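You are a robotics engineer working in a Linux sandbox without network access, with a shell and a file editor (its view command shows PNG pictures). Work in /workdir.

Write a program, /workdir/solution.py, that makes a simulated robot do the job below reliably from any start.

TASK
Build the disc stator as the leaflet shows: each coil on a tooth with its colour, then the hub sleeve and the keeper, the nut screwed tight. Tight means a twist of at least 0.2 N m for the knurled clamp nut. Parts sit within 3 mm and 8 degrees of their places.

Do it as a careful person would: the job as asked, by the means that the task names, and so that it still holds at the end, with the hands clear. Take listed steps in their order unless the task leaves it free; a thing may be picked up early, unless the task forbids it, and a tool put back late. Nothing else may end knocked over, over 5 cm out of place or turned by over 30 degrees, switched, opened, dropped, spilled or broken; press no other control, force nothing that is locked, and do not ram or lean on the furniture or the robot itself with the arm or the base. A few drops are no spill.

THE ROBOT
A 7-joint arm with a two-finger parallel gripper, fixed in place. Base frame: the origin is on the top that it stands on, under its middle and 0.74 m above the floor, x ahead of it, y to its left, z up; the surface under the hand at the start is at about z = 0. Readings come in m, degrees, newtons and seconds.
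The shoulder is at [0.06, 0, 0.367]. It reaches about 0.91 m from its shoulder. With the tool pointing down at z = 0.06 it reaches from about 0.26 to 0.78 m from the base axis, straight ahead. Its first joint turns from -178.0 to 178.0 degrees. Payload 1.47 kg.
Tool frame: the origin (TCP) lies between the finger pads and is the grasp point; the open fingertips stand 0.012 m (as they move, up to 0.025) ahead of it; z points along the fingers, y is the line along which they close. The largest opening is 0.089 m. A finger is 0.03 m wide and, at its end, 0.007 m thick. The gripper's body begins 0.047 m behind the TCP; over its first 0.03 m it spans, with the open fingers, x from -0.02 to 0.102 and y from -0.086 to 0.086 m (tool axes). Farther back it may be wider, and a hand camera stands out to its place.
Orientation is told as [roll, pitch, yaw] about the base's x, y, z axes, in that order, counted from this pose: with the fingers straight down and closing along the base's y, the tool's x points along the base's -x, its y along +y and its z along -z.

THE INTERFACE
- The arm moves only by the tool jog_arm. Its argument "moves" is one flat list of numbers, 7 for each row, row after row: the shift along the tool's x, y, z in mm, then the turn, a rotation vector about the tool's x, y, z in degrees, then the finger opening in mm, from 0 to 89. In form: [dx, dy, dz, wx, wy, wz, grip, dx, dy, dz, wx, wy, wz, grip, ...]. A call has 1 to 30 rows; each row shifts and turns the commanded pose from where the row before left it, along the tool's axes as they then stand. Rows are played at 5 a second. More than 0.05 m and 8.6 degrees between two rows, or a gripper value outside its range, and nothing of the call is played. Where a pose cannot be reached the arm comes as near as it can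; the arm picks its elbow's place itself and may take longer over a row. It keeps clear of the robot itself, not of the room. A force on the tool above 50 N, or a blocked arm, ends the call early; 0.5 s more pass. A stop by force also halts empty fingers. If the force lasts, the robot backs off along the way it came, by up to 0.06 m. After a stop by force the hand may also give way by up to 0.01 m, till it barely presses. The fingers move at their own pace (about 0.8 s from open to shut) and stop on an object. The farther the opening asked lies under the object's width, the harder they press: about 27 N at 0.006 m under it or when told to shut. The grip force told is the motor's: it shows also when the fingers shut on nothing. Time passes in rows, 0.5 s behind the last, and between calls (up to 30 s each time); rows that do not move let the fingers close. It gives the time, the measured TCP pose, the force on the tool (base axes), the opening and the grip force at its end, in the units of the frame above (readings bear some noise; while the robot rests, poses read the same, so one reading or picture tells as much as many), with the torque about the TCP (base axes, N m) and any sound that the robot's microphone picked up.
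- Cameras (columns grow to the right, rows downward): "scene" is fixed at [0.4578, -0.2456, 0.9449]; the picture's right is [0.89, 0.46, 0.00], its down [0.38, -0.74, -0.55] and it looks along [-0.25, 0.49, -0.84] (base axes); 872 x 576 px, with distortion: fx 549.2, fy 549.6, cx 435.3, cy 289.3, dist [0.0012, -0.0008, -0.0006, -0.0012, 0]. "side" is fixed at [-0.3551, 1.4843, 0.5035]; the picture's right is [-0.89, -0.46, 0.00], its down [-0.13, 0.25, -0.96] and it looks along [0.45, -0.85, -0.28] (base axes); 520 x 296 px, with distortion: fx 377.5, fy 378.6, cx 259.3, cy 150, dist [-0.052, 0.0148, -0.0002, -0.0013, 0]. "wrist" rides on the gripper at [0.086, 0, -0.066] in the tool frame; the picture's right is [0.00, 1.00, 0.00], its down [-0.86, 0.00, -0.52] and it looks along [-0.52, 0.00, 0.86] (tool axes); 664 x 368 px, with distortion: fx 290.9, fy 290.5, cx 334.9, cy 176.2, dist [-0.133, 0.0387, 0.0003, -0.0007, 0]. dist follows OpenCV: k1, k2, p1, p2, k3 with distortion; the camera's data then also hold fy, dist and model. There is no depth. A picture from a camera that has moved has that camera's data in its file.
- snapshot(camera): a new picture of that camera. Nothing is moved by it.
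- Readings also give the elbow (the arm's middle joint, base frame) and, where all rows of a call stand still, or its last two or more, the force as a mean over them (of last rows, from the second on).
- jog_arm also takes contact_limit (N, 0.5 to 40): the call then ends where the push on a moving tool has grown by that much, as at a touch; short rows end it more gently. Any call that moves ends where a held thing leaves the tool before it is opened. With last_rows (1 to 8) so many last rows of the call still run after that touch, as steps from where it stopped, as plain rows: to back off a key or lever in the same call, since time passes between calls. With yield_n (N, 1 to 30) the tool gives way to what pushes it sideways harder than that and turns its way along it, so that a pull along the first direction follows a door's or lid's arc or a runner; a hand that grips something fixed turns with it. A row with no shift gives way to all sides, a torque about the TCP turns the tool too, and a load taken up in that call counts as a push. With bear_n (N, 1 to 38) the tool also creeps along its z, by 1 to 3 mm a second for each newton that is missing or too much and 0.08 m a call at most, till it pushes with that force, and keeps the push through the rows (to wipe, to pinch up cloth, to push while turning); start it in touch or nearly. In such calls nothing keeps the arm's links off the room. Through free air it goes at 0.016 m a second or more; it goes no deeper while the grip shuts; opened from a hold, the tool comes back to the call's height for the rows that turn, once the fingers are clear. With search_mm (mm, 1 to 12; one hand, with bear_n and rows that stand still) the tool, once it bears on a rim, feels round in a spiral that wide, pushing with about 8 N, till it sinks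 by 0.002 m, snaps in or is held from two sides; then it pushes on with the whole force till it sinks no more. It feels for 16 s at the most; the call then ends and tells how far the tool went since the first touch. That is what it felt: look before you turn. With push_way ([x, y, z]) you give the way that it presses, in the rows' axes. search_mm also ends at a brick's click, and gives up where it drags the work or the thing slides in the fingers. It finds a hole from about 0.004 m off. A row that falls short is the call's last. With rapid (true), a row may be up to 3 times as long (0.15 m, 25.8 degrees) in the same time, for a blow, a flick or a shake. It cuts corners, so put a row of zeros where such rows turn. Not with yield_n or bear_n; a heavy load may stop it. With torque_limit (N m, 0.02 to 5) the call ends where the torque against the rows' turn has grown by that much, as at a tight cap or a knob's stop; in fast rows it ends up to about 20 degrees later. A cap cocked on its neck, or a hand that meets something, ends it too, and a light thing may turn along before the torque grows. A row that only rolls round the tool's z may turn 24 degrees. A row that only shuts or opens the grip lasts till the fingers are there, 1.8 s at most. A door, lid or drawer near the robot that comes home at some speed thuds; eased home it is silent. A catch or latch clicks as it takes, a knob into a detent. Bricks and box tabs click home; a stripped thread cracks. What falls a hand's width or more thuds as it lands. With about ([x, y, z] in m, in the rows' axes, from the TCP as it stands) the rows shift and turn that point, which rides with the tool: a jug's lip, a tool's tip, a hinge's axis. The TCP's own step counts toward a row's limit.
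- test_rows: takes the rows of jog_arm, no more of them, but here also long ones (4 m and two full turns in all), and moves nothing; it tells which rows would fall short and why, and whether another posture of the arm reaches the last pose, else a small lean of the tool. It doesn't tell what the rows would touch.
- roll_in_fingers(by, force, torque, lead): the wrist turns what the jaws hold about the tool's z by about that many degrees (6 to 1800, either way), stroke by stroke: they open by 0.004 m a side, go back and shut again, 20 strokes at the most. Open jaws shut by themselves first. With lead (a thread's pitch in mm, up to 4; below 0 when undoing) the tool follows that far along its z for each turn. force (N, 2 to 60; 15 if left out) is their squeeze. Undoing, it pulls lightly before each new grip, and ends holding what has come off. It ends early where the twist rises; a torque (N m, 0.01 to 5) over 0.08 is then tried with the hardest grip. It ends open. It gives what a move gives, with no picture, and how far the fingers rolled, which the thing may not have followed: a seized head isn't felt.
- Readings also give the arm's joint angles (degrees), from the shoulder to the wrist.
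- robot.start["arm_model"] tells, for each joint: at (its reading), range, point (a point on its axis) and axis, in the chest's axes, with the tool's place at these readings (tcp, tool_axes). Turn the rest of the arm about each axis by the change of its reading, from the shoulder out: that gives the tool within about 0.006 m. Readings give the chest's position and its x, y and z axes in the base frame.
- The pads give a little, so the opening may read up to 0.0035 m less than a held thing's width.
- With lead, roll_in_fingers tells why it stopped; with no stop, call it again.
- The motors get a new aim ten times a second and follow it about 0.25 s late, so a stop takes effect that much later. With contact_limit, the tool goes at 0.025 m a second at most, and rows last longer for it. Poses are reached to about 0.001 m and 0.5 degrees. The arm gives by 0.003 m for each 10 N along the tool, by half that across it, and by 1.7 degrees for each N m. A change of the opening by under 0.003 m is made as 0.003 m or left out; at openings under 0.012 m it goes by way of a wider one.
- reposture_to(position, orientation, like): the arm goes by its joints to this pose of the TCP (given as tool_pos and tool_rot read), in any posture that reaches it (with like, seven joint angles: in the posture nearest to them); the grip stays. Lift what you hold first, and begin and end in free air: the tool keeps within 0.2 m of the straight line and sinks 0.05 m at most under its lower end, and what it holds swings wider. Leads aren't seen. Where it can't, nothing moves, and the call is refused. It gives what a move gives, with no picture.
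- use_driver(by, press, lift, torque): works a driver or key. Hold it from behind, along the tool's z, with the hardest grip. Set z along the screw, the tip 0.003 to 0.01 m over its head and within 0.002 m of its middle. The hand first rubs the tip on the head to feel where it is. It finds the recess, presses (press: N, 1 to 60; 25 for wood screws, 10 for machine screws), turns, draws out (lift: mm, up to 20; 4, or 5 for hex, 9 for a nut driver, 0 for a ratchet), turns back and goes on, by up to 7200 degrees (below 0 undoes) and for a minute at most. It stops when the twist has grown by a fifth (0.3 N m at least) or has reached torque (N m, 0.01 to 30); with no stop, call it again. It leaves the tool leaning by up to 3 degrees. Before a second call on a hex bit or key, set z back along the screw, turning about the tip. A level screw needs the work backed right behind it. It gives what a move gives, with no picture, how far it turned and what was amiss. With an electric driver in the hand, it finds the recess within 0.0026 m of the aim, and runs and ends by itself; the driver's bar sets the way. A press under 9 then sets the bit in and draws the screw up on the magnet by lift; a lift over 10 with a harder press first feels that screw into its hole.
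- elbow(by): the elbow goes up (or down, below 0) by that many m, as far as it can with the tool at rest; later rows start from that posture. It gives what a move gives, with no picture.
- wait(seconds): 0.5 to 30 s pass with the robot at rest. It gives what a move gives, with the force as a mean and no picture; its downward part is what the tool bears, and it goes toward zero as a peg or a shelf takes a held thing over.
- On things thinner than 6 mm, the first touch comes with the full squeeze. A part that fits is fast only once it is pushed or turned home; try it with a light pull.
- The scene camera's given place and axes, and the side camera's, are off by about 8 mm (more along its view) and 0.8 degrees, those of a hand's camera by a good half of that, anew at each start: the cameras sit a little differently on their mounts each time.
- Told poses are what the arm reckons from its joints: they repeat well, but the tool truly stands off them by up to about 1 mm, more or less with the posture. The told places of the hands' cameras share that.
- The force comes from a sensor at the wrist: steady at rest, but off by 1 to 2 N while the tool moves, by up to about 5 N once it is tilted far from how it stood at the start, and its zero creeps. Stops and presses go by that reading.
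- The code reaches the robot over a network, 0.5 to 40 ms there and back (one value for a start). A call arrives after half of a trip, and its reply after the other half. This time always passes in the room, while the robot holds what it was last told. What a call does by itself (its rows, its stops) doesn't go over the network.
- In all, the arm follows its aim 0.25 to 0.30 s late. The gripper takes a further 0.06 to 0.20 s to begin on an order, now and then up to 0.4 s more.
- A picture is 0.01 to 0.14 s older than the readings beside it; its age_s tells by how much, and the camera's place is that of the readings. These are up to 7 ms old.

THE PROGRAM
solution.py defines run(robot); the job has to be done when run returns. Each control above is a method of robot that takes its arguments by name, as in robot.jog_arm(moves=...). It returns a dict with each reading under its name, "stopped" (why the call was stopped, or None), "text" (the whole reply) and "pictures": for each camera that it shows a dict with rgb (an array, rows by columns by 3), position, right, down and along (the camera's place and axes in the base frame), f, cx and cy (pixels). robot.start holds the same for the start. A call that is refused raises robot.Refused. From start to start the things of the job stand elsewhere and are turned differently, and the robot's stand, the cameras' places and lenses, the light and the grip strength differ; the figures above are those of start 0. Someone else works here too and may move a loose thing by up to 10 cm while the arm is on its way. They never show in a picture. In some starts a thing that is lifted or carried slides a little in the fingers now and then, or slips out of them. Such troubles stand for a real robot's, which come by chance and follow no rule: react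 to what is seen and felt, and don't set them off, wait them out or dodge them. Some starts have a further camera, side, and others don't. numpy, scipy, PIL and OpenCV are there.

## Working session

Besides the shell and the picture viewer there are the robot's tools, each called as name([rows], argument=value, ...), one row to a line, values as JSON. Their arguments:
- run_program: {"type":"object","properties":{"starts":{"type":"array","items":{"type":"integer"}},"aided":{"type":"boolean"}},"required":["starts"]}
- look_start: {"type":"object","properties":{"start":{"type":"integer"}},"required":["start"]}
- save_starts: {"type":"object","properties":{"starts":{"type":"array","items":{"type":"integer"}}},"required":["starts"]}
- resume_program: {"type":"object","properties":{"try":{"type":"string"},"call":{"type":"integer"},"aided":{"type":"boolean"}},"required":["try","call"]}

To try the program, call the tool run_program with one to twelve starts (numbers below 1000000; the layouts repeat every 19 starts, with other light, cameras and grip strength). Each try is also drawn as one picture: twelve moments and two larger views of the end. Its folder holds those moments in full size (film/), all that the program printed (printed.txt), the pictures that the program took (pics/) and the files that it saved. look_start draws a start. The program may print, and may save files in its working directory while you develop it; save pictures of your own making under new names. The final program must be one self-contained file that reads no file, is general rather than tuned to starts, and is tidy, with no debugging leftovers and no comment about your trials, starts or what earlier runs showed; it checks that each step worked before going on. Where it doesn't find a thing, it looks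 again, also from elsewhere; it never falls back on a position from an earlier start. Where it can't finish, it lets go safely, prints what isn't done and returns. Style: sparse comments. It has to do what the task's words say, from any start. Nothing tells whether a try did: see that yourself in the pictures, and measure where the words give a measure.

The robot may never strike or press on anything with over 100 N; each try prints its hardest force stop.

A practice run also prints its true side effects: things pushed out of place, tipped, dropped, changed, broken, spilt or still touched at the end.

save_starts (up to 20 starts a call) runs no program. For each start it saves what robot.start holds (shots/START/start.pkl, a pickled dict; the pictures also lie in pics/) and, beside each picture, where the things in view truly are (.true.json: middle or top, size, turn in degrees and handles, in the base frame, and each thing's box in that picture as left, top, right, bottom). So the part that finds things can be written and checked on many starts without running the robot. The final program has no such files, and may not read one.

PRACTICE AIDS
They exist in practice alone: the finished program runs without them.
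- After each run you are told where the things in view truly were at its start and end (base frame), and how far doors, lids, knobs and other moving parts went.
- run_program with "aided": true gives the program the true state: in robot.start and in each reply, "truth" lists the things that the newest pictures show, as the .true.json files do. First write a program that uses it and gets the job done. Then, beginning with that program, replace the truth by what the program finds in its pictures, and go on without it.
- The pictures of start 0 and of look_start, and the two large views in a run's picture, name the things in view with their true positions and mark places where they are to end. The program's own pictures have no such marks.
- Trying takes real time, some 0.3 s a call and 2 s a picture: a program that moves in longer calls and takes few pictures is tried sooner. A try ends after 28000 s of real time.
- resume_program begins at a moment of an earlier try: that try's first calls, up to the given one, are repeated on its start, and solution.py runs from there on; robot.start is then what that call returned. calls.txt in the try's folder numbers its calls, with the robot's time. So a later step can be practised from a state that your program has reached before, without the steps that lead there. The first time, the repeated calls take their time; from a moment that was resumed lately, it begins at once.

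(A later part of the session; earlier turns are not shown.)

```bash
cd /workdir/src; cat c_view.py c_w_find.py c_x_fallen.py
```

```text
# ---------------------------------------------------------------- pictures

def chroma(rgb):
    logs = np.log(rgb + 4.0)
    return logs[..., ::2] - logs[..., 1:2]


class Camera:
    """What is known about the wrist camera: the error of its mount and the table's colour in it."""

    def __init__(self):
        self.error = np.eye(4)
        self.table = None

    def learn_table(self, rgb):
        pixels = cv2.resize(rgb[:220], None, fx=0.2, fy=0.2, interpolation=cv2.INTER_AREA).reshape(-1, 3)
        pixels = pixels[pixels[:, 1] > 0.55 * np.percentile(pixels[:, 1], 75)]
        tints = chroma(pixels)
        near = norm(tints[:, None] - tints[None, ::10], axis=2) < 0.025
        common = near.sum(0) > 0.3 * near.sum(0).max()
        greenest = np.argmin(np.where(common, tints[::10].sum(1), np.inf))
        self.table = np.median(pixels[norm(tints - tints[::10][greenest], axis=1) < 0.06], axis=0)


class View:
    def __init__(self, camera, picture, tool, opening):
        self.camera, self.tool = camera, tool
        self.rgb = np.asarray(picture["rgb"], np.float32)
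        self.told = frame(picture["position"], np.array([picture["right"], picture["down"], picture["along"]]).T)
        self.focal = np.array([picture["f"], picture.get("fy", picture["f"])])
        self.centre = np.array([picture["cx"], picture["cy"]])
        self.dist = picture.get("dist", (0.0,) * 5)
        self.hidden = [place(tool, np.array([(x, side * y, z) for z, half, inner, outer in block
                                             for x in (-half, half) for y in (inner, outer)]))
                       for side in (1, -1) for block in finger_blocks(opening)[:3]]
        if camera.table is None:
            camera.learn_table(self.rgb)

    @property
    def pose(self):
        return self.told @ self.camera.error

    def project(self, points, pose=None):
        pose = self.pose if pose is None else pose
        local = (points - pose[:3, 3]) @ pose[:3, :3]
        depth = np.maximum(local[..., 2], 0.005)
        x, y = np.clip(local[..., 0] / depth, -4, 4), np.clip(local[..., 1] / depth, -4, 4)
        k1, k2, p1, p2, k3 = self.dist
        r2 = x * x + y * y
        gain = 1 + r2 * (k1 + r2 * (k2 + r2 * k3))
        bent = np.stack([x * gain + 2 * p1 * x * y + p2 * (r2 + 2 * x * x),
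                         y * gain + 2 * p2 * x * y + p1 * (r2 + 2 * y * y)], -1)
        return np.where(local[..., 2:] > 0.005, bent * self.focal + self.centre, -1000.0)

    def clear(self):
        """1 where neither the fingers nor what they hold is in the way."""
        mask = np.ones(self.rgb.shape[:2], np.float32)
        for points in self.hidden:
            cv2.fillConvexPoly(mask, cv2.convexHull(np.round(self.project(points)).astype(np.int32)), 0.0)
        return mask

    @staticmethod
    def sample(image, pixels):
        spots = pixels.astype(np.float32).reshape(len(pixels), -1, 2)
        values = cv2.remap(image, spots, None, cv2.INTER_LINEAR)
        return values.reshape(pixels.shape[:-1] + image.shape[2:])

    def tint(self, rgb):
        return chroma(rgb) - chroma(self.camera.table)

    def bare(self):
        """1 where the picture shows bare table or floor."""
        red, blue = np.moveaxis(self.tint(cv2.GaussianBlur(self.rgb, (0, 0), 1.5)), -1, 0)
        mask = (red + blue < 0.11) & (red - blue < 0.12) & (blue - red < 0.3)
        return cv2.morphologyEx(mask * self.clear(), cv2.MORPH_OPEN, np.ones((5, 5), np.uint8))

    def strength(self, name, rgb):
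        """How much of the named thing's look each pixel has."""
        r, g, b = np.moveaxis(rgb / (self.camera.table * np.float32([1.13, 1, 1.13])), -1, 0)
        if name == "red":
            value = r - g - 1.2 * abs(g - b)
        elif name in ("yellow", "nut"):
            value = g - b - 0.7 * abs(r - g) - 0.04 * g
        elif name == "blue":
            value = 1.5 * (b - np.maximum(r, g))
        elif name == "sleeve":
            value = np.minimum(8 * ((r + b) / 2 - 0.885 * g), g) - 3 * np.maximum(abs(r - b) - 0.06 * g, 0)
        elif name == "keeper":
            value = np.minimum(1 - g, 5 * ((r + b) / (2 * g + 0.01) - 0.885))
        else:
            value = np.minimum(np.maximum.reduce([self.strength(colour, rgb) for colour in COLOURS]), 0.4)
        return np.maximum(value, 0)

    def area(self, z):
        """Corners of the part of the plane at this height that the picture shows well."""
        spots = np.moveaxis(np.mgrid[-1:1:0.02, -1:1:0.02], 0, -1).reshape(-1, 2) * 1.5 * (self.pose[2, 3] - z)
        spots += self.pose[:2, 3]
        pixels = self.project(np.c_[spots, np.full(len(spots), z)])
        spots = spots[((pixels > 0) & (pixels < self.rgb.shape[1::-1])).all(1)]
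        return spots.min(0), spots.max(0)


# ---------------------------------------------------------------- finding and measuring things

def circle(radius, z, count, outward=1):
    return ring(radius, z, count), ring(outward, 0.0, count)


def contours(view, kind, pose):
    """Edges of a part's upper faces, as points and normals that lead off the face; one list a face."""
    if kind.coil:
        inner, outward = coil_edge(0.0, kind.height, 10)
        return [[coil_edge(COIL_RIM, kind.height, 10, 0.0), (inner, -outward)]]
    top, outward = circle(kind.face, kind.height, 40)
    bore = circle(kind.bore, kind.height, 20, -1)
    if kind is not KEEPER:
        return [[(top, outward), bore]]
    eye = (inverse(pose) @ view.pose)[:3, 3] * (1, 1, 0)
    facing = outward @ eye / norm(eye)
    flange = outward * kind.radius + np.outer(facing < 0, (0, 0, 0.003))
    return [[bore], [(flange[facing < 0.6], outward[facing < 0.6])]]


DOTS = np.c_[DOT_CIRCLE * np.cos(TOOTH_ANGLES), DOT_CIRCLE * np.sin(TOOTH_ANGLES), np.full(9, TOOTH_TOP)]


def dot_contours(teeth):
    points, normals = circle(DOT_RADIUS, 0.0, 16)
    return [[(points + DOTS[tooth], normals)] for tooth in teeth]


@lru_cache(maxsize=None)
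def stencils(kind, cell):
    """Top views of a part's upper face, or with no kind of the disc's dots, for a range of yaws."""
    half = int((kind.radius + 0.008 if kind else DISC_RADIUS) / cell)
    fine = (np.moveaxis(np.indices((6 * half + 3,) * 2), 0, -1) - 3 * half - 1) * cell / 3
    yaws = range(0, 40, 4) if kind is None else range(0, 360, 12) if kind.coil else [0]
    result = []
    for yaw in rad(yaws):
        spots = fine @ turn((0, 0, yaw))[:2, :2]
        radial = norm(spots, axis=2)
        if kind is None:
            angle = (np.arctan2(spots[..., 1], spots[..., 0]) + rad(20)) % rad(40) - rad(20)
            spots = radial[..., None] * np.dstack([np.cos(angle), np.sin(angle)])
            dots = norm(spots - (DOT_CIRCLE, 0), axis=2) < DOT_RADIUS
            stencil = 1.5 * dots - 0.5 * (beyond_hole(spots - (TOOTH_CIRCLE, 0)) < 0)
        elif kind.coil:
            stencil = (beyond_hole(spots) > 0) & (beyond_hole(spots) < COIL_RIM) & (radial < kind.radius - 0.001)
        else:
            stencil = (radial < kind.radius) & (radial > kind.bore * (kind is not KEEPER))
        result.append((yaw, cv2.resize(stencil.astype(np.float32), (2 * half + 1,) * 2, interpolation=cv2.INTER_AREA)))
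    return result


def match(view, kind, near=None, within=0.0, base=0.0, least=0.5, most=6):
    """Poses at which the picture looks like that part (or the disc) standing at height base."""
    z = base + (TOOTH_TOP if kind is None else 0.003 if kind is KEEPER else kind.height)
    cell = 0.001 if view.pose[2, 3] < 0.25 and kind not in (None, KEEPER) else 0.002
    shapes = stencils(kind, cell)
    half = len(shapes[0][1]) // 2
    low, high = view.area(z) if near is None else (near[:2, 3] - within, near[:2, 3] + within)
    low, high = low - (half + 1) * cell, high + (half + 1) * cell
    spots = np.moveaxis(np.mgrid[low[0]:high[0]:cell, low[1]:high[1]:cell, z:z + 1][..., 0], 0, -1)
    image = view.strength(kind.name if kind else "dots", cv2.GaussianBlur(view.rgb, (0, 0), 0.8)) * view.clear()
    image = view.sample(image.astype(np.float32), view.project(spots))
    image += np.random.default_rng(0).normal(0, 0.02, image.shape).astype(np.float32)
    scores = np.array([cv2.matchTemplate(image, stencil, cv2.TM_CCOEFF_NORMED) for _, stencil in shapes])
    best, found = scores.max(0), []
    while len(found) < most and best.max() > least:
        i, j = np.unravel_index(best.argmax(), best.shape)
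        found.append((best[i, j], flat(*spots[i + half, j + half, :2], shapes[scores[:, i, j].argmax()][0], base)))
        cv2.circle(best, (int(j), int(i)), int(half * 0.9), 0.0, -1)
    return found


def trace(view, faces, pose, reach):
    """Looks along each edge point's normal for where the colour of its face ends."""
    steps = np.arange(-reach - 3, reach + 3.01, 0.25)
    clear, found = view.clear(), []
    for face in faces:
        points, normals = (np.vstack(arrays) for arrays in zip(*face))
        pixels = view.project(place(pose, points))
        along = view.project(place(pose, points + 1e-4 * np.cross((0, 0, 1), normals))) - pixels
        along /= np.maximum(norm(along, axis=1, keepdims=True), 1e-9)
        inside = view.project(place(pose, points - 0.0025 * normals))
        across = along[:, ::-1] * (1, -1)
        across *= np.sign((across * (pixels - inside)).sum(1, keepdims=True))
        shown = view.sample(clear, inside) > 0.5
        shown &= ((pixels > reach + 3) & (pixels < np.array(clear.shape[::-1]) - reach - 4)).all(1)
        if shown.sum() < 6:
            continue
        lines = pixels[:, None] + steps[:, None] * across[:, None]
        profile = np.mean([view.sample(view.rgb, lines + shift * along[:, None]) for shift in (-1, 0, 1)], axis=0)
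        colours = view.sample(view.rgb, inside)
        colour = np.median(colours[shown], axis=0) if reach > 3 else median_filter(colours, (3, 1))[:, None]
        unlike = norm(gaussian_filter1d(profile, 2.0, axis=1) - colour, axis=2)
        rise = unlike[:, 16:-8] - unlike[:, 8:-16]
        before, after = unlike[:, 2:-22], unlike[:, 22:-2]
        peak = np.zeros(rise.shape, bool)
        peak[:, 1:-1] = (rise[:, 1:-1] >= rise[:, :-2]) & (rise[:, 1:-1] > rise[:, 2:])
        merit = peak * rise * np.exp(-(2 * before / (after + 1)) ** 2)
        pick = merit.argmax(1)
        weight = np.clip(merit.max(1) / 15 - 0.15, 0, 1)
        found.append([array[shown] for array in (points, pixels + steps[12:-12][pick, None] * across, across, weight)])
    return [np.concatenate(arrays) for arrays in zip(*found)]


@dataclass
class Fit:
    pose: np.ndarray
    quality: float = 0.0
    edges: list = None


def misfit(view, edges, pose, camera_pose=None):
    points, pixels, across, _ = edges
    return ((view.project(place(pose, points), camera_pose) - pixels) * across).sum(1)


def fit(view, faces, guess, spread, slack=0.003):
    """Refines a pose on the picture's edges; spread tells how far each of its six values may stray."""
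    six, edges, quality = np.zeros(6), None, 0.0
    widest = max(4.0, slack * view.focal[0] / norm(view.pose[:3, 3] - guess[:3, 3]))
    for reach in [*np.round(np.geomspace(widest, 2, 3 + int(widest / 5))), 2]:
        edges = trace(view, faces, guess @ nudge(six), reach)
        if not edges:
            return Fit(guess)
        for _ in range(4):
            error = misfit(view, edges, guess @ nudge(six))
            slopes = np.array([misfit(view, edges, guess @ nudge(six + step)) - error for step in 1e-5 * np.eye(6)]) / 1e-5
            weight = edges[3] / (1 + (error / (0.3 * reach)) ** 2) ** 2
            six -= np.linalg.solve((slopes * weight) @ slopes.T + np.diag(spread ** -2.0),
                                   (slopes * weight) @ error + six * spread ** -2.0)
        agree = (abs(misfit(view, edges, guess @ nudge(six))) < 1.0) & (edges[3] > 0.1)
        quality = agree.sum() / max(len(agree), 0.7 * sum(len(points) for face in faces for points, _ in face))
    return Fit(guess @ nudge(six), quality, edges)


STANDING = np.array([0.02, 0.02, 1e-5, 1e-4, 1e-4, 0.5])
LOOSE = np.array([0.02, 0.02, 0.005, 0.02, 0.02, 0.5])


def bare_around(view, bare, kind, pose):
    """The share of a line round the part's silhouette that shows bare table."""
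    pixels = view.project(place(pose, outline(kind)))
    hull = cv2.convexHull(pixels.astype(np.float32))[:, 0]
    line = np.vstack([np.linspace(a, b, int(norm(b - a)) + 2) for a, b in zip(hull, np.roll(hull, 1, 0))])
    away = line - pixels.mean(0)
    line += away * (0.15 + 5 / norm(away, axis=1, keepdims=True))
    return view.sample(bare, line).sum() / max(view.sample(view.clear(), line).sum(), 0.6 * len(line))


def find_parts(view, kind, near=None, within=0.0):
    """Parts of one kind that stand on the table in this picture, best first."""
    bare, parts = view.bare(), []
    for likeness, pose in match(view, kind, near, within):
        around = bare_around(view, bare, kind, pose)
        if around > 0.3:
            result = fit(view, contours(view, kind, pose), pose, STANDING)
            parts.append(Part(kind, result.pose, likeness * result.quality * min(1.0, 0.4 + around)))
    return sorted(parts, key=lambda part: -part.score)


def dot_colours(view, disc):
    """For each tooth, how strongly its dot shows each colour; zeros where it is hidden."""
    pixels = view.project(place(disc, (DOTS[:, None] + ring(0.003, 0.0, 8)).reshape(-1, 3)))
    rgb, clear = view.sample(view.rgb, pixels), view.sample(view.clear(), pixels)
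    return np.array([np.percentile((view.strength(name, rgb) * clear).reshape(9, 8), 20, axis=1) for name in COLOURS]).T


def fit_disc(view, guess, spread):
    teeth = np.flatnonzero(dot_colours(view, guess).max(1) > 0.1)
    return fit(view, dot_contours(teeth), guess, spread) if len(teeth) >= 3 else Fit(guess)


def find_disc(view, near=None, within=0.0):
    """The best fit of the disc in this picture, its yaw known up to a tooth."""
    fits = [Fit(np.eye(4))]
    for _, pose in match(view, None, near, within, least=0.15, most=3):
        result = fit_disc(view, pose, LOOSE)
        if result.edges:
            result.quality *= len(result.edges[0]) / 144
            fits.append(result)
    return max(fits, key=lambda result: result.quality)


# ---------------------------------------------------------------- parts that have fallen anyhow

HUES = {"red": (-3, 15), "copper": (-37, 16), "yellow": (-73, 15), "nut": (-77, 17), "blue": (114, 28)}


@lru_cache(maxsize=None)
def skin(kind):
    """A part's surface about its middle: for each look, points and their normals scaled by area."""
    half, up = kind.height / 2, np.array([0.0, 0.0, 1.0])

    def face(points, area):
        return points, np.tile(np.sign(points[0, 2]) * up * area / len(points), (len(points), 1))

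    def wall(points, normals, area):
        return points, normals * area / len(points)

    if kind.coil:
        patches = {kind.name: [face(coil_edge(COIL_RIM / 2, z, 6, 0.0)[0], 7.0) for z in (half, -half)],
                   "copper": [wall(*coil_edge(COIL_WALL, z, 5, 0.0), 8.0) for z in (0.005, -0.005)]}
    else:
        ends = (half,) if kind is KEEPER else (half, -half)
        patches = {kind.name: [face(ring(kind.face - inset, z, 12), 2.6) for z in ends for inset in (0.002, 0.006)]
                   + [wall(*circle(kind.face, z, 16), 8.0) for z in (half - 0.003, 0.005 - half)],
                   "bore": [face(ring(kind.bore / 2, z, 4), 1.5) for z in ends]}
    if kind is KEEPER:
        patches["keeper"] += [face(ring(radius, 0.003 - half, 20), -22.0) for radius in (0.027, 0.040)]
    return {look: [np.vstack(arrays) for arrays in zip(*parts)] for look, parts in patches.items()}


def odds(view, look):
    """For each pixel, from -1 to 1, whether it has this look."""
    rgb = cv2.GaussianBlur(view.rgb, (0, 0), 0.8)
    red, blue = np.moveaxis(view.tint(rgb) - np.float32([0.13, 0.12]), -1, 0)
    vivid, light = np.hypot(red, blue), np.log((rgb[..., 1] + 4) / view.camera.table[1])
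    if look in HUES:
        hue, width = rad(HUES[look])
        value = np.minimum(2.5 - 2.5 * abs(wrap(np.arctan2(blue, red) - hue)) / width, (vivid - 0.17) / 0.08)
    elif look == "sleeve":
        value = np.minimum((0.09 - vivid) / 0.03, (light + 0.25) / 0.15)
    elif look == "keeper":
        value = np.minimum((0.10 - vivid) / 0.03, (-0.3 - light) / 0.15)
    else:
        value = (-0.6 - light) / 0.2
    return (np.clip(value, -1, 1) * view.clear()).astype(np.float32)


class Evidence:
    """What several pictures tell about where a part lies; known is (looks, points) for each thing that could mislead."""

    def __init__(self, views, kind, known):
        self.views, self.kind, self.images = views, kind, []
        for view in views:
            self.images.append({look: odds(view, look) for look in skin(kind)})
            for looks, points in known:
                pixels, mask = view.project(points), np.ones(view.rgb.shape[:2], np.float32)
                if pixels.min() > -999:
                    cv2.fillConvexPoly(mask, cv2.convexHull(pixels.astype(np.int32)), 0.0)
                for look in set(looks) & set(skin(kind)):
                    np.minimum(self.images[-1][look], mask, out=self.images[-1][look])

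    def agreement(self, middles):
        """For each pose of the part's middle, how much of its surface looks right, and how much is in view."""
        right, shown = 0.0, 1e-6
        for view, images in zip(self.views, self.images):
            for look, (points, normals) in skin(self.kind).items():
                rays = place(middles, points)
                values = view.sample(images[look], view.project(rays))
                rays = view.pose[:3, 3] - rays
                rays /= norm(rays, axis=2, keepdims=True)
                turned = normals @ np.swapaxes(middles[:, :3, :3], 1, 2)
                facing = np.maximum((turned * rays).sum(2), 0)
                if look == "sleeve":  # bare metal shows the table's colour where it mirrors the table
                    facing *= 2 * facing * turned[..., 2] / (normals ** 2).sum(1) > rays[..., 2] + 0.1
                right, shown = right + (facing * values).sum(1), shown + facing.sum(1)
        return right, shown

    def spots(self, near, within):
        """The likeliest places for the part's middle."""
        spots = np.moveaxis(np.mgrid[-within:within:0.004, -within:within:0.004, 0.01:0.06:0.01], 0, -1) + (*near, 0)
        votes = 0.0
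        for view, images in zip(self.views, self.images):
            image = np.maximum.reduce([np.maximum(image, 0) for look, image in images.items() if look != "bore"])
            blur = 0.4 * self.kind.radius * view.focal[0] / norm(view.pose[:3, 3] - (*near, 0.02))
            votes += np.sqrt(view.sample(cv2.GaussianBlur(image, (0, 0), blur), view.project(spots)))
        found = []
        while len(found) < 3:
            found.append(spots[np.unravel_index(votes.argmax(), votes.shape)])
            votes[norm(spots[..., :2] - found[-1][:2], axis=3) < self.kind.radius + 0.01] = 0
        return found

    def best(self, spot):
        """The part that best explains the pictures near this spot, found by breeding poses."""
        random, kind = np.random.default_rng(0), self.kind
        middles = np.tile(frame(spot), (4000, 1, 1))
        middles[:, :3, :3] = Rotation.random(len(middles), random_state=0).as_matrix()
        for size in np.geomspace(1.0, 0.04, 16):
            fresh = slice(0 if size == 1 else 60, None)
            count = len(middles[fresh])
            middles[fresh, :3, 3] += random.normal(0, 0.007 * size, (count, 3))
            middles[fresh, :3, :3] @= Rotation.from_rotvec(random.normal(0, 0.4 * size, (count, 3))).as_matrix()
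            right, shown = self.agreement(middles)
            sunk = -place(middles, outline(kind) - (0, 0, kind.height / 2))[..., 2].min(1)
            order = np.argsort(-right + 2000 * np.maximum(sunk - 0.001, 0) * len(self.views))
            middles = np.tile(middles[order[:60]], (10, 1, 1))
        middle = middles[0] if middles[0, 2, 2] > 0 or kind is KEEPER else middles[0] @ frame(rotation=FLIP)
        return Part(kind, middle @ frame((0, 0, -kind.height / 2)), right[order[0]] / shown[order[0]], fallen=True)
```

```bash
cd /workdir/src; cat d_room.py e_grasp.py
```

```text
# ---------------------------------------------------------------- the room

class Room:
    """Free space as the pictures have proved it; whatever is unproved counts as an obstacle."""
    CELL, CORNER, SIZE = 0.005, np.array([-0.7, -1.0]), (360, 400)
    LEVELS = (0.0, 0.03, 0.06, 0.12, 0.20, 0.30)

    def __init__(self):
        self.cells = np.moveaxis(np.indices(self.SIZE), 0, -1) * self.CELL + self.CORNER
        self.free = np.zeros((len(self.LEVELS), *self.SIZE), bool)
        self.table = np.zeros(self.SIZE, bool)
        self.gaps = None
        self.leaflet = None
        self.disc = None
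        self.parts = []
        self.fitted = []

    def carve(self, view):
        bright = cv2.blur(view.rgb[..., 1], (5, 5)) > 0.65 * view.camera.table[1]
        layers = np.dstack([view.bare(), bright]).astype(np.float32)
        distance = norm(self.cells - view.pose[:2, 3], axis=2)
        for level, z in enumerate(self.LEVELS):
            if z < view.pose[2, 3] - 0.08:
                seen = view.sample(layers, view.project(np.dstack([self.cells, np.full(self.SIZE, z)]))) > 0.9
                seen &= distance[..., None] < 2.2 * (view.pose[2, 3] - z)
                self.free[level:] |= seen[..., 0]
                self.table |= seen.all(2) & (level == 0)
        self.gaps = None

    def index(self, points):
        cell = np.round((points[..., :2] - self.CORNER) / self.CELL).astype(int)
        return np.clip(cell[..., 0], 0, self.SIZE[0] - 1), np.clip(cell[..., 1], 0, self.SIZE[1] - 1)

    def find_leaflet(self):
        """Finds the leaflet's foot: a straight edge of its width with bare table ahead and at both ends."""
        table = self.free[0].astype(np.float32)
        half = LEAFLET_WIDTH / 2
        spots = np.moveaxis(np.indices((340, 340)), 0, -1) * self.CELL - 0.85

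        def mean(total, u0, u1, v0, v1):
            u0, u1, v0, v1 = (60 + int(round(value / self.CELL)) for value in (u0, u1, v0, v1))
            box = [total[u:u + 340, v:v + 340] for u in (u0, u1) for v in (v0, v1)]
            return (box[0] - box[1] - box[2] + box[3]) / ((u1 - u0) * (v1 - v0))

        best = 0.0
        for yaw in rad(np.arange(-180, 180, 2.0)):
            world = spots @ turn((0, 0, yaw))[:2, :2].T + (0.2, 0.0)
            total = cv2.integral(np.pad(table[self.index(world)], 60))
            ahead = mean(total, -0.015, 0, -half, half)
            foot = 1 - mean(total, 0, 0.015, -half, half)
            body = 1 - mean(total, 0.015, LEAFLET_RIDGE, -half, half)
            ends = [mean(total, 0, 0.02, v, v + 0.05) for v in (-half - 0.05, half)]
            score = ahead * foot * body ** 2 * np.minimum(*ends) ** 0.3 * (ends[0] + ends[1]) ** 0.1
            if score.max() > max(best, 0.62):
                best = score.max()
                spot = world[np.unravel_index(score.argmax(), score.shape)]
                self.leaflet = flat(*spot, yaw) @ frame((-self.CELL / 2, -self.CELL / 2, 0))
        self.gaps = None
        return best

    def leaflet_distance(self, points):
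        u, v, z = np.moveaxis(place(inverse(self.leaflet), points), -1, 0)
        face = (LEAFLET_RIDGE * z - LEAFLET_TOP * u) / np.hypot(LEAFLET_RIDGE, LEAFLET_TOP)
        return np.maximum.reduce([face, abs(v) - LEAFLET_WIDTH / 2, u - LEAFLET_DEPTH, z - LEAFLET_TOP])

    def excuse(self, pose, radius):
        """Takes a known thing out of the map, as it has a model of its own."""
        self.free[:, norm(self.cells - pose[:2, 3], axis=2) < radius] = True
        self.gaps = None

    def measure_gaps(self):
        known = ((self.cells > PLATE[0, :2] - 0.025) & (self.cells < PLATE[1, :2] + 0.025)).all(2)
        if self.leaflet is not None:
            known |= self.leaflet_distance(np.dstack([self.cells, np.zeros(self.SIZE)])) < 0.02
        self.gaps = []
        for z, free in zip(self.LEVELS, self.free):
            speck = np.ones((3, 3) if z < 0.1 else (13, 13), np.uint8)
            blocked = cv2.morphologyEx((~free & ~known).astype(np.uint8), cv2.MORPH_OPEN, speck)
            self.gaps.append(cv2.distanceTransform(1 - blocked, cv2.DIST_L2, 5) * self.CELL)

    def fixed_distance(self, points):
        """Distance to the leaflet and to all that is not known to be free."""
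        if self.gaps is None:
            self.measure_gaps()
        cell, z = self.index(points), points[:, 2]
        distances = [np.maximum(gap[cell], z - top) for gap, top in zip(self.gaps, self.LEVELS[1:] + (9.0,))]
        if self.leaflet is not None:
            distances.append(self.leaflet_distance(points) - 0.003)
        return np.minimum.reduce(distances)

    def distance(self, points, disc="rough", skip=None):
        """Distance to everything, with the disc as a "rough" drum, "fine" with all that is on it, or left out."""
        distance = self.fixed_distance(points)
        outside = np.maximum(PLATE[0] - points, points - PLATE[1])
        distance = np.minimum(distance, norm(np.maximum(outside, 0), axis=1) + np.minimum(outside.max(1), 0))
        pillars, parts = list(PILLARS), list(self.parts)
        if disc == "rough" and self.disc is not None:
            x, y = self.disc[:2, 3]
            pillars += [(x, y, DISC_RADIUS, TOOTH_TOP), (x, y, 0.018, STUD_TOP)]
        elif disc == "fine":
            distance = np.minimum(distance, disc_distance(self.disc, points))
            parts += [Part(kind, self.seat(kind, slot)) for kind, slot in self.fitted]
        for x, y, radius, top in pillars:
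            aside = np.hypot(points[:, 0] - x, points[:, 1] - y) - radius
            distance = np.minimum(distance, np.maximum(aside, points[:, 2] - top))
        low = np.flatnonzero(points[:, 2] < 0.06 + max((part.pose[2, 3] for part in parts), default=0.0))
        for part in parts:
            near = low[norm(points[low, :2] - part.pose[:2, 3], axis=1) < 0.08]
            if part is not skip and len(near):
                distance[near] = np.minimum(distance[near], part_distance(part, points[near]))
        return distance

    def lookalikes(self):
        """The known things as (looks, points), which a fallen part must not be taken for."""
        parts = self.parts + [Part(kind, self.seat(kind, slot)) for kind, slot in self.fitted]
        known = [((part.kind.name, "copper" if part.kind.coil else "bore", "nut" if part.kind.name == "yellow" else None,
                   "yellow" if part.kind is NUT else None), place(part.pose, outline(part.kind))) for part in parts]
        known += [((*COLOURS, "nut"), place(self.disc, dot + ring(DOT_RADIUS + 0.001))) for dot in DOTS]
        return known

    def seat(self, kind, slot, disc=None):
        """Where a part belongs; slot is the tooth for a coil and a free angle for the others."""
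        disc = self.disc if disc is None else disc
        if kind.coil:
            return disc @ flat(0, 0, TOOTH_ANGLES[slot]) @ flat(TOOTH_CIRCLE, 0, 0, kind.seat)
        return disc @ flat(0, 0, slot, kind.seat)

    def open_table(self):
        """For each cell, how far it is from there to the nearest thing or edge of the table."""
        table = cv2.morphologyEx(self.table.astype(np.uint8), cv2.MORPH_CLOSE, np.ones((21, 21), np.uint8))
        space = cv2.distanceTransform(table, cv2.DIST_L2, 5) * self.CELL
        spots = self.cells[table > 0]
        things = [self.distance(np.c_[spots, np.full(len(spots), z)]) for z in (0.01, 0.09)]
        things[1] = np.where(things[1] < 0.02, 0.0, np.inf)
        space[table > 0] = np.minimum.reduce([space[table > 0] - 0.02, *things])
        return space

    def clearance(self, poses, points, **options):
        """For each tool pose, the least room around the given tool points and the arm; -1 if out of reach."""
        poses = np.reshape(poses, (-1, 4, 4))
        balls, span = arm_balls(poses)
        hand = self.distance(place(poses, points).reshape(-1, 3), **options).reshape(len(poses), -1).min(1)
        arm = self.fixed_distance(balls.reshape(-1, 3)).reshape(len(poses), -1).min(1) - 0.05
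        return np.where((span > 0.135) & (span < 0.644), np.minimum(hand, arm), -1.0)

    def route(self, start, goal, points, carrying=False):
        """The cheapest chain of polar poses from start to goal with room to spare, or None.

        A part is carried low and over bare table as far as that can be done."""
        ends = self.clearance(pose_at([start, goal]), points)
        nodes, margins = [start, goal], list(np.minimum(0.015, ends - 0.002))
        for end in (start, goal):
            for height in {end[2], *(z for z in (0.075, 0.11, 0.16, 0.38) if z > end[2] + 0.01)}:
                for reach in {end[1], end[1] + 0.05, max(end[1] - 0.08, 0.2), 0.2, 0.3, 0.42}:
                    nodes += [np.r_[end[0], reach, height, end[3:]], np.r_[end[0], reach, height, 0, 0, 0]]
                for shift in (-0.07, 0.07):
                    nodes.append(np.r_[end[0] + shift / end[1], end[1], height, end[3] + shift / end[1], end[4:]])
            nodes += [polar_of(pose_at(end)[0] @ frame((0, 0, -back))) for back in (0.05, 0.12)]
            for spot in place(self.disc, ring(DISC_RADIUS + 0.06, 0.0, 12)) if carrying else ():
                nodes += [np.r_[polar_of(frame(spot))[:2], height, end[3:]] for height in (start[2], goal[2] + 0.005)]
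        room = self.clearance(pose_at(nodes[2:]), points)
        nodes = np.array(nodes[:2] + [node for node, free in zip(nodes[2:], room) if free > 0.009])
        margins += list(np.minimum(0.015, room[room > 0.009] - 0.002))

        first, change = nodes[:, None], nodes[None] - nodes[:, None]
        middle = first + change / 2
        length = norm([change[..., 0] * middle[..., 1], change[..., 1], change[..., 2]], axis=0)
        plain = length + 0.2 * (abs(change[..., 0] - change[..., 3]) + norm(change[..., 4:], axis=2)) + 0.1
        cost = plain.copy()
        if carrying:
            bearing, reach = (first[..., i] + np.linspace(0.03, 0.97, 16)[:, None, None] * change[..., i] for i in (0, 1))
            below = np.stack([SHOULDER[0] + reach * np.cos(bearing), reach * np.sin(bearing)], -1)
            risk = np.clip(1.3 - self.open_table() / 0.035, 0, 1)[self.index(below)].mean(0)
            cost += length * (12 * np.maximum(middle[..., 2] - 0.05, 0) + 8 * risk)

        queue, done = [(0.0, 0.0, (0,))], set()
        while queue:
            _, spent, chain = heapq.heappop(queue)
            last = chain[-1]
            if last in done:
                continue
            if len(chain) > 1:
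                room = self.clearance(sweep(nodes[chain[-2]], nodes[last], 0.015, rad(8)), points)
                if room.min() < min(margins[chain[-2]], margins[last]):
                    continue
            if last == 1:
                return nodes[list(chain[1:])]
            done.add(last)
            for other in set(range(len(nodes))) - done:
                total = spent + cost[last, other]
                if len(chain) < 6 or other == 1:
                    heapq.heappush(queue, (total + (other != 1) * 1.3 * plain[other, 1], total, chain + (other,)))
        return None


# ---------------------------------------------------------------- grasps

@dataclass(frozen=True, eq=False)
class Grasp:
    pose: np.ndarray  # the tool in the part's frame
    width: float
    awkward: float

    @property
    def plain(self):
        return self.awkward == 0


@lru_cache(maxsize=None)
def grasps(kind):
    """Ways to take a standing part. A coil goes by its parallel sides, or by a slanted side and a corner."""
    if kind.coil:
        axes = [(0.0, (0.0, 0.0), kind.width)]
        axes += [(side * rad(110), (0.0064, -side * 0.003), 0.047) for side in (1, -1)]
    else:
        axes = [(angle, (0.0, 0.0), kind.width) for angle in rad(np.arange(0, 180, 15))]
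    result = []
    for axis, middle, width in axes:
        for heading in (axis + np.pi / 2, axis - np.pi / 2):
            for pitch in rad([0, 8, -8, 16, -16, 24, -24, 32, -32, 40, -40]):
                rotation = turn((0, 0, heading)) @ FLIP @ turn((0, pitch, 0))
                lowest = 0.005 if kind is NUT else 0.006 if kind is KEEPER else 0.008 - 0.004 * abs(pitch)
                position = np.r_[middle, 0.0] - 0.011 * rotation[:, 2]
                position[2] = lowest + tip_ahead(width) * np.cos(pitch) + 0.015 * abs(np.sin(pitch))
                result.append(Grasp(frame(position, rotation), width, 0.7 * (width != kind.width) + 2.0 * abs(pitch)))
    return result


@lru_cache(maxsize=None)
def tight_grasps(kind):
    """Further ways to take a standing part where there is little room: from any side, off centre or high up."""
    points = outline(kind) if kind.coil else ring(kind.width / 2, 0.0, 24)
    result = []
    for heading in rad(np.arange(0, 360, 15)):
        along, across = (points @ turn((0, 0, heading))).T[:2]
        width, middle = np.ptp(across), (across.max() + across.min()) / 2
        ends = np.mean([along[side * across > (side * across).max() - 0.001].mean() for side in (1, -1)])
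        for pitch in rad([0, 20, -20, 35, -35, 48, -48]):
            rotation = turn((0, 0, heading)) @ FLIP @ turn((0, pitch, 0))
            for aside, lowest in [(aside, lowest) for aside in (0, 0.008, -0.008) for lowest in (0.006, 0.0135)]:
                if lowest < kind.height - 0.006:
                    position = turn((0, 0, heading)) @ (ends + aside, middle, 0) - 0.011 * rotation[:, 2]
                    position[2] = lowest + tip_ahead(width) * np.cos(pitch) + 0.015 * abs(np.sin(pitch))
                    awkward = 1 + 60 * (width - kind.width) + abs(pitch) + 50 * (abs(aside) + lowest)
                    result.append(Grasp(frame(position, rotation), width, awkward))
    return result


def hand(opening, kind=None, held=None):
    """Points of the hand and, if given, of the part that it holds."""
    points = hand_points(round(1000 * opening))
    return points if kind is None else np.vstack([points, place(held, outline(kind))])


def tips_at(point, rotations):
    """Tool poses with the lowest corner or edge of the shut fingertips at this point."""
    corners = np.array([(x, y, tip_ahead(0.0)) for x in (-0.015, 0.015) for y in (-0.008, 0.008)])
    poses = []
    for rotation in rotations:
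        turned = corners @ rotation.T
        poses.append(frame(point - turned[turned[:, 2] < turned[:, 2].min() + 1e-4].mean(0), rotation))
    return np.array(poses)


def strokes(part):
    """Ways to shift a part with the shut fingertips, as (tool poses to start from, shifts to choose from).

    A coil on its side is pushed over; anything else is drawn along by its hole."""
    body = place(part.pose, outline(part.kind))
    top = np.r_[body.mean(0)[:2], body[:, 2].max() - 0.007]
    if part.kind.coil and tilt_of(part.pose) > rad(60):
        axis = part.pose[:3, 2] * (1, 1, 0) / norm(part.pose[:2, 2])
        for way in (axis, -axis):
            facing = turn((0, 0, np.arctan2(way[1], way[0])))
            rotations = [facing @ turn((0, lean, 0)) @ turn((0, 0, side)) @ FLIP
                         for lean in rad([0, -15, -30, -45]) for side in rad([90, -90])]
            yield tips_at(top - 0.027 * way, rotations), [0.052 * way]
    else:
        rotations = [turn((0, 0, heading)) @ turn((0, lean, 0)) @ turn((0, 0, roll)) @ FLIP
                     for heading in rad(np.arange(0, 360, 15)) for lean in rad([22, 30, 38, 48])
                     for roll in rad(np.arange(0, 360, 15)) if abs(np.sin(2 * roll)) > 0.1]
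        yield tips_at(top, rotations), ring(0.08)


def shows_top(tool, part):
    """Whether from this tool pose the wrist camera sees a standing part's top well."""
    sight = tool[:3, :3] @ CAMERA + tool[:3, 3] - part.pose[:3, 3] - (0, 0, part.kind.height)
    return not part.fallen and sight[2] > 0.4 * norm(sight[:2])


def strain(pose, room):
    """What speaks against a tool pose that has this much room; infinite if it cannot be used."""
    twist = abs(polar_of(pose)[3])
    if room < 0.001 or twist > MAX_TWIST:
        return np.inf
    span = arm_balls(pose[None])[1][0]
    return 120 * max(0.012 - room, 0) + 1000 * max(0.003 - room, 0) + 0.1 * twist + 1.5 * max(twist - rad(120), 0) + 60 * max(span - 0.63, 0) + 20 * max(0.18 - span, 0)
```

```bash
cd /workdir/src; sed -n 1,345p f_job.py
```

```text
# ---------------------------------------------------------------- the job

LIFT = 0.03
GAP = 0.014
HOVER = 0.015
SETTLED = np.array([0.02, 0.02, 0.0005, 0.002, 0.002, 0.5])
GRIPPED = np.array([0.003, 0.003, 0.001, 0.015, 0.015, 0.15])
SLID = np.array([0.004, 0.004, 0.004, 0.06, 0.06, 0.15])
SEATED = np.array([0.001, 0.001, 0.01, 0.05, 0.05, 0.03])


class Job:
    def __init__(self, robot):
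        self.robot, self.arm, self.camera, self.room = robot, Arm(robot), Camera(), Room()
        self.views = []
        self.teeth = [None] * 9
        self.refused = []
        self.leads = []
        self.kind = self.held = self.grasp = None
        self.shortfall = None

    # ------------------------------------------------------------ moving and looking

    def look(self):
        picture = self.robot.snapshot(camera="wrist")["pictures"]["wrist"]
        return View(self.camera, picture, self.arm.pose, self.arm.width)

    def scan(self):
        self.views.append(self.look())
        self.room.carve(self.views[-1])
        return self.views[-1]

    def travel(self, goal, opening=None, then=(), insist=False):
        """Moves the tool, by way of a fresh posture if the hand is empty and the present one does not serve.

        To insist is to try a posture in which the shoulder trails behind, too."""
        arm, bearing = self.arm, polar_of(goal)[0]
        stands = [np.clip(bearing, rad(-120), rad(90))]
        if insist:
            stands.insert(int(abs(bearing) < rad(100)), stands[0] - np.copysign(rad(60), bearing))
        if self.kind is None and arm.skew + 0.4 * abs(bearing - polar_of(arm.pose)[0]) > rad(45):
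            self.straighten(stands.pop(0))
        while not self.move(goal, opening, then):
            if self.kind is not None or not stands or "another posture" not in (self.shortfall or ""):
                return False
            self.straighten(stands.pop(0))
        return True

    def straighten(self, bearing):
        for visited in (bearing, polar_of(self.arm.pose)[0], bearing):
            if self.move(pose_at(np.r_[visited, STAND[1:]])[0]):
                self.arm.straighten()
                print("  straighten", np.round(self.arm.reply["joint angles"]))  # DEV
                if visited == bearing:
                    return

    def move(self, goal, opening=None, then=()):
        """Takes the tool to a pose round all obstacles, provided that it can go on to the poses in then."""
        arm = self.arm
        opening = arm.width if opening is None else opening
        points = hand(max(opening, arm.width), self.kind, self.held)
        route = self.room.route(polar_of(arm.pose), polar_of(goal), points, self.kind is not None)
        if route is None:
            print("  no route")  # DEV
            self.shortfall = None
            return False
        legs = zip([polar_of(arm.pose), *route], route)
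        poses = [pose for a, b in legs for pose in sweep(a, b, 0.25, rad(50))[1:]]
        self.shortfall = arm.shortfall((poses + list(then))[:30], opening)
        if self.shortfall:
            print("  short", self.shortfall[:110])  # DEV
            return False
        if self.kind is None:
            arm.opening = opening
        for node in route:
            stopped = arm.swing(node)
            self.check_grip()
            if stopped or norm(arm.pose[:3, 3] - pose_at(node)[0, :3, 3]) > 0.01:
                raise Trouble(f"the arm stopped on its way ({stopped})")
        return True

    def check_grip(self):
        if self.kind is not None and self.arm.width < self.arm.opening + 0.004:
            kind, self.kind, self.held = self.kind, None, None
            self.leads.append(self.arm.pose[:2, 3])
            raise Trouble(f"the {kind.name} part slipped out of the fingers")

    def look_at(self, point, distance, twist=None):
        """Takes a picture of a point from about this distance, with the wrist near the given twist."""
        twist = np.clip(polar_of(self.arm.pose)[3], -2, 2) if twist is None else twist
        bearing = polar_of(frame(point))[0]
        options = []
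        for change in rad([0, 25, -25, 50, -50, 90, -90, 130, -130]):
            for lean in rad([0, 20, -20, 40]):
                for further in (0.0, 0.04, 0.09, 0.16, 0.24):
                    pose = pose_at([bearing, 0, 0, twist + change, lean, 0])[0]
                    sight = pose[:3, :3] @ (-0.37, 0, 0.93) * (distance + further)
                    pose[:3, 3] = point - sight - pose[:3, :3] @ CAMERA
                    options.append((abs(change) + 2 * abs(lean) + 8 * further, pose, sight))
        tries = 0
        for _, pose, sight in sorted(options, key=lambda option: option[0]):
            ray = point - np.linspace(0.2, 1, 20)[:, None] * sight
            if (pose[2, 3] > 0.08 and abs(polar_of(pose)[3]) < rad(135) and self.room.distance(ray, None).min() > 0.008
                    and self.room.clearance(pose, hand(0.07))[0] > 0.02):
                if self.travel(pose, 0.07):
                    return self.scan()
                tries += 1
                if tries == 4:
                    break
        return None

    # ------------------------------------------------------------ getting to know the table

    def survey(self, shift=0.0):
        """Sweeps the arm round at a height, looking down and outward, as far as the table goes."""
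        stands = [[(0.36, 0.32, 12), (0.30, 0.38, 15), (0.22, 0.40, 18)],
                  [(0.50, 0.36, 42), (0.43, 0.38, 45), (0.35, 0.42, 48)]]

        def visit(bearing):
            count = len(self.views)
            for choices in stands:
                for reach, height, lean in choices:
                    pose = pose_at([bearing, reach, height, 0, rad(lean), 0])[0]
                    if self.room.clearance(pose, hand(0.089))[0] > 0.03 and self.travel(pose, 0.089):
                        self.scan()
                        break
            stands.reverse()
            if self.room.leaflet is None:
                self.room.find_leaflet()
            return len(self.views) > count

        home = polar_of(self.arm.pose)[0] + shift
        visit(home)
        for side in (1, -1) if home > 0 else (-1, 1):
            for bearing in home + side * rad(34) * np.arange(1, 8):
                spots = pose_at([[bearing, reach, 0, 0, 0, 0] for reach in np.linspace(0.22, 0.6, 20)])[:, :3, 3]
                if abs(bearing) > rad(135) or self.room.table[self.room.index(spots)].mean() < 0.1 or not visit(bearing):
                    break

    def calibrate(self):
        """Finds the disc, and from several views of its dots the camera's true mount and the teeth's colours."""
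        sightings = [(view, find_disc(view)) for view in self.views]
        disc = max((found for _, found in sightings), key=lambda found: found.quality)
        if disc.quality < 0.45:
            raise Trouble("the disc is not in sight")
        disc = self.room.disc = flat(*disc.pose[:2, 3], yaw_of(disc.pose))
        self.room.excuse(disc, DISC_RADIUS + 0.03)
        for twist, distance in ((0, 0.17), (110, 0.15), (40, 0.21), (-40, 0.14), (-110, 0.18)):
            view = self.look_at(disc[:3, 3] + (0, 0, TOOTH_TOP), distance, rad(twist))
            if view is not None:
                sightings.append((view, find_disc(view, disc, 0.12)))
        last = next(found.pose for _, found in reversed(sightings) if found.quality > 0.45)
        disc = flat(*last[:2, 3], yaw_of(last))
        sightings = [(view, fit_disc(view, same_turn(found.pose, disc), LOOSE)) for view, found in sightings
                     if found.quality > 0.45 and apart(found.pose, disc) < 0.02]
        spread = np.r_[[0.005] * 3, [0.01] * 3, 1.0, 1.0, 1.0]

        def misfits(x):
            pose = disc @ flat(*x[6:])
            return np.concatenate([misfit(view, found.edges, pose, view.told @ nudge(x[:6])) * found.edges[3]
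                                   for view, found in sightings] + [x / spread])

        start = least_squares(misfits, np.zeros(9), x_scale=1e-3).x
        result = least_squares(misfits, start, x_scale=1e-3, loss="cauchy", f_scale=0.7)
        self.camera.error = nudge(result.x[:6])
        self.room.disc = disc @ flat(*result.x[6:])
        colours = sum(dot_colours(view, self.room.disc) for view, _ in sightings)
        self.teeth = [COLOURS[i] for i in colours.argmax(1)]
        print("cal", len(sightings), np.round(result.x[:6] * 1000, 1), "%.2f" % np.median(abs(result.fun)), np.round(as_six(self.room.disc), 4)[[0, 1, 5]], "".join(t[0] for t in self.teeth))  # DEV
        if any(self.teeth.count(colour) != 3 for colour in COLOURS):
            raise Trouble("the teeth's colours are unclear")

    def redraw(self):
        """Draws the map anew from all views, with the calibrated camera."""
        self.room.free[:] = self.room.table[:] = False
        for view in self.views:
            self.room.carve(view)
        self.room.find_leaflet()
        self.room.excuse(self.room.disc, DISC_RADIUS + 0.03)

    def take_stock(self, views):
        """Adds the loose parts seen in these views to the known ones, as far as some are missing."""
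        seen = [part for view in views for kind in KINDS if self.missing(kind) for part in find_parts(view, kind)]
        for part in sorted(seen, key=lambda part: -part.score):
            if part.score > (0.62 if part.kind is SLEEVE else 0.45) and self.missing(part.kind) and self.is_new(part):
                self.room.parts.append(part)
                self.room.excuse(part.pose, part.kind.radius + 0.02)

    def is_new(self, found, but=None):
        return (apart(found.pose, self.room.disc) > DISC_RADIUS and norm(found.pose[:2, 3]) < 0.95
                and all(apart(found.pose, part.pose) > 0.025 for part in self.room.parts if part is not but))

    def unexplained(self):
        """Spots of the table within reach that no picture has shown bare, those most like a lone thing first."""
        room = self.room
        ground = np.dstack([room.cells, np.full(room.SIZE, 0.01)])
        hidden = cv2.morphologyEx((~room.free[0]).astype(np.uint8), cv2.MORPH_OPEN, np.ones((4, 4), np.uint8)) > 0
        hidden &= ((room.cells < PLATE[0, :2] + 0.02) | (room.cells > PLATE[1, :2] - 0.02)).any(2)
        hidden &= norm(room.cells, axis=2) < 0.88
        if room.leaflet is not None:
            hidden &= room.leaflet_distance(ground) > 0.005
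        lone, spots = cv2.blur(room.table.astype(np.float32), (21, 21)) * hidden, []
        while lone.max() > 0.2 and len(spots) < 12:
            spots.append(room.cells[np.unravel_index(lone.argmax(), lone.shape)])
            lone[norm(room.cells - spots[-1], axis=2) < 0.09] = 0
        return spots

    def search(self, kind):
        """Looks for missing parts: where one was last, then at what the map leaves open, then all round again."""
        rounds = [(spot, ((0.20, None), (0.30, rad(60)), (0.25, rad(-60)))) for spot in self.leads]
        rounds += [(spot, ((0.20, None),)) for spot in self.unexplained()]
        self.leads = []
        for spot, stands in rounds:
            count = len(self.views)
            for distance, twist in stands:
                self.look_at(np.r_[spot, 0.02], distance, twist)
                self.take_stock(self.views[count:][-1:])
                print("  search", kind.name, np.round(spot, 2), self.missing(kind))  # DEV
                if not self.missing(kind):
                    return
            if len(self.views) > count:
                self.find_fallen(kind, self.views[count:], spot)
            if not self.missing(kind):
                return
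        if not any(part.kind is kind for part in self.room.parts):
            count = len(self.views)
            self.survey(rad(17))
            self.take_stock(self.views[count:])
            if not any(part.kind is kind for part in self.room.parts):
                raise Lost(f"a {kind.name} part is nowhere to be seen")

    def find_fallen(self, kind, views, near):
        """Looks for a part that lies on its side, leans on something or rests on the disc."""
        room = self.room
        evidence = Evidence(views, kind, room.lookalikes())
        spots = [spot for spot in evidence.spots(near, 0.17) if room.leaflet is None or room.leaflet_distance(spot) > 0]
        for rough in sorted(map(evidence.best, spots), key=lambda part: -part.score):
            print("  rough %.2f" % rough.score, np.round(rough.pose[:3, 3], 3), "%.0f" % np.degrees(tilt_of(rough.pose)))  # DEV
            if rough.score < 0.25:
                break
            middle, count = place(rough.pose, np.array([[0, 0, kind.height / 2]]))[0], len(self.views)
            for twist in rad([-115, 0, 115]):
                self.look_at(middle, 0.12, twist)
            self.take_stock(self.views[count:])
            if self.missing(kind):
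                part = Evidence(self.views[count:] or views, kind, room.lookalikes()).best(middle)
                print("> fallen", kind.name, "%.2f" % part.score, np.round(place(part.pose, np.array([[0, 0, kind.height / 2]]))[0], 3), "%.0f" % np.degrees(tilt_of(part.pose)), self.arm.reply["time_s"])  # DEV
                if part.score > 0.5:
                    room.parts.append(part)
                    room.excuse(part.pose, kind.radius + 0.025)
            if not self.missing(kind):
                return

    def left(self, kind):
        return kind.count - sum(other is kind for other, _ in self.room.fitted)

    def missing(self, kind):
        return self.left(kind) - sum(part.kind is kind for part in self.room.parts)

    # ------------------------------------------------------------ planning

    @staticmethod
    def let_go_height(kind, grasp):
        """How far above its seat a part is let go: fingers that would not fit between the teeth stay over them."""
        lowest = place(grasp.pose, hand(grasp.width))[:, 2].min()
        return 0.0 if grasp.plain else TOOTH_TOP + 0.001 - lowest - kind.seat

    def pick_strain(self, part, grasp, pose=None):
        pose = (part.pose if pose is None else pose) @ grasp.pose
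        if (abs(polar_of(pose)[3]) > MAX_TWIST or self.was_refused(pose) or pose[2, 2] > -0.5 or abs(pose[2, 1]) > 0.7
                or place(pose, hand(grasp.width + GAP))[:, 2].min() < 0.002):
            return np.inf, None
        poses = np.array([backed(pose, LIFT * share) for share in (0, 0.5, 1)])
        return min((strain(pose, self.room.clearance(poses, hand(grasp.width + gap), disc="fine", skip=part).min()) + extra,
                    grasp.width + gap) for gap, extra in ((GAP, 0.0), (0.008, 0.4)))

    def put_strain(self, kind, grasp, slot):
        pose = raised(self.room.seat(kind, slot), self.let_go_height(kind, grasp)) @ grasp.pose
        if abs(polar_of(pose)[3]) > MAX_TWIST or self.was_refused(pose):
            return np.inf
        top = self.entry(kind) + 0.012 + grasp.pose[2, 3] - pose[2, 3]
        poses = np.array([raised(pose, top * share) for share in (0, 0.5, 1)])
        fallen = next((part for part in self.room.parts if part.fallen), None)
        room = self.room.clearance(poses, hand(grasp.width + 0.008, kind, inverse(grasp.pose)), disc=None, skip=fallen).min()
        return strain(pose, room) + grasp.awkward

    @staticmethod
    def entry(kind):
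        return TOOTH_TOP if kind.coil else STUD_TOP

    def was_refused(self, pose):
        return any(apart(pose, other) < 0.012 and norm(as_six(inverse(other) @ pose)[3:]) < 0.1 for other in self.refused)

    def plan_puts(self, kind):
        """For each grasp that serves to fit a part, its cost and the best slot."""
        if kind.coil:
            slots = [tooth for tooth in range(9) if self.teeth[tooth] == kind.name and (kind, tooth) not in self.room.fitted]
            return {grasp: min((self.put_strain(kind, grasp, slot), slot) for slot in slots)
                    for grasp in grasps(kind) if tilt_of(grasp.pose) < rad(35)}
        upright = [grasp for grasp in grasps(kind) if grasp.plain]
        cost, angle = min((self.put_strain(kind, upright[0], angle), angle) for angle in rad(np.arange(0, 360, 15)))
        return {grasp: (cost, angle + yaw_of(upright[0].pose) - yaw_of(grasp.pose)) for grasp in upright}

    def plan_pick(self, parts, puts):
        """The best (part, grasp, opening, slot), if any; the slot is None if the part has to be taken anew first."""
        best, easiest = (np.inf,), min(cost for cost, _ in puts.values())
        for part in parts:
            for grasp in sorted(grasps(part.kind) + tight_grasps(part.kind), key=lambda grasp: grasp.awkward):
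                cost, slot = (np.inf, None) if part.fallen else puts.get(grasp, (np.inf, None))
                detour = easiest + 1.2 + 0.4 * grasp.awkward + 3 * part.staged + 1.5 * (grasp.awkward > 1.4)
                cost, slot = (cost, slot) if cost <= detour else (detour, None)
                cost += 0.3 * apart(part.pose, self.arm.pose)
                if cost < best[0]:
                    extra, opening = self.pick_strain(part, grasp)
                    if cost + extra < best[0]:
                        best = (cost + extra, part, grasp, opening, slot)
        return best[1:]

    # ------------------------------------------------------------ handling

    def pick(self, part, grasp, opening):
        arm, kind = self.arm, part.kind
        if not part.fallen and not shows_top(backed(part.pose @ grasp.pose, LIFT), part):
            self.recheck(part, self.look_at(part.pose[:3, 3], 0.15), 0.004)
        goal = part.pose @ grasp.pose
        if not self.travel(backed(goal, LIFT), opening, [goal], insist=True):
            self.refused.append(goal)
            raise Trouble(f"the arm cannot get at the {kind.name} part that way")
        if shows_top(arm.pose, part):
            self.recheck(part, self.look(), 0.008)
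        goal = part.pose @ grasp.pose
        arm.line(backed(goal, LIFT - 0.005))
        try:
            if arm.line(goal, step=0.01, contact_limit=6):
                self.forget(part)
                raise Trouble(f"the fingers met something at the {kind.name} part")
            if shows_top(arm.pose, part):
                self.recheck(part, self.look(), 0.0035)
            held = inverse(arm.pose) @ part.pose
            held[1, 3] = inverse(grasp.pose)[1, 3]
            arm.grip(kind.width - 0.012)
            print(" pick", kind.name, np.round(part.pose[:2, 3], 3), "%.0f/%.1f" % (np.degrees(tilt_of(grasp.pose)), grasp.awkward), "w", arm.width, "J7", arm.reply["joint angles"][6], "t", arm.reply["time_s"])  # DEV
            if not kind.width - 0.004 < arm.width < grasp.width + 0.004:
```

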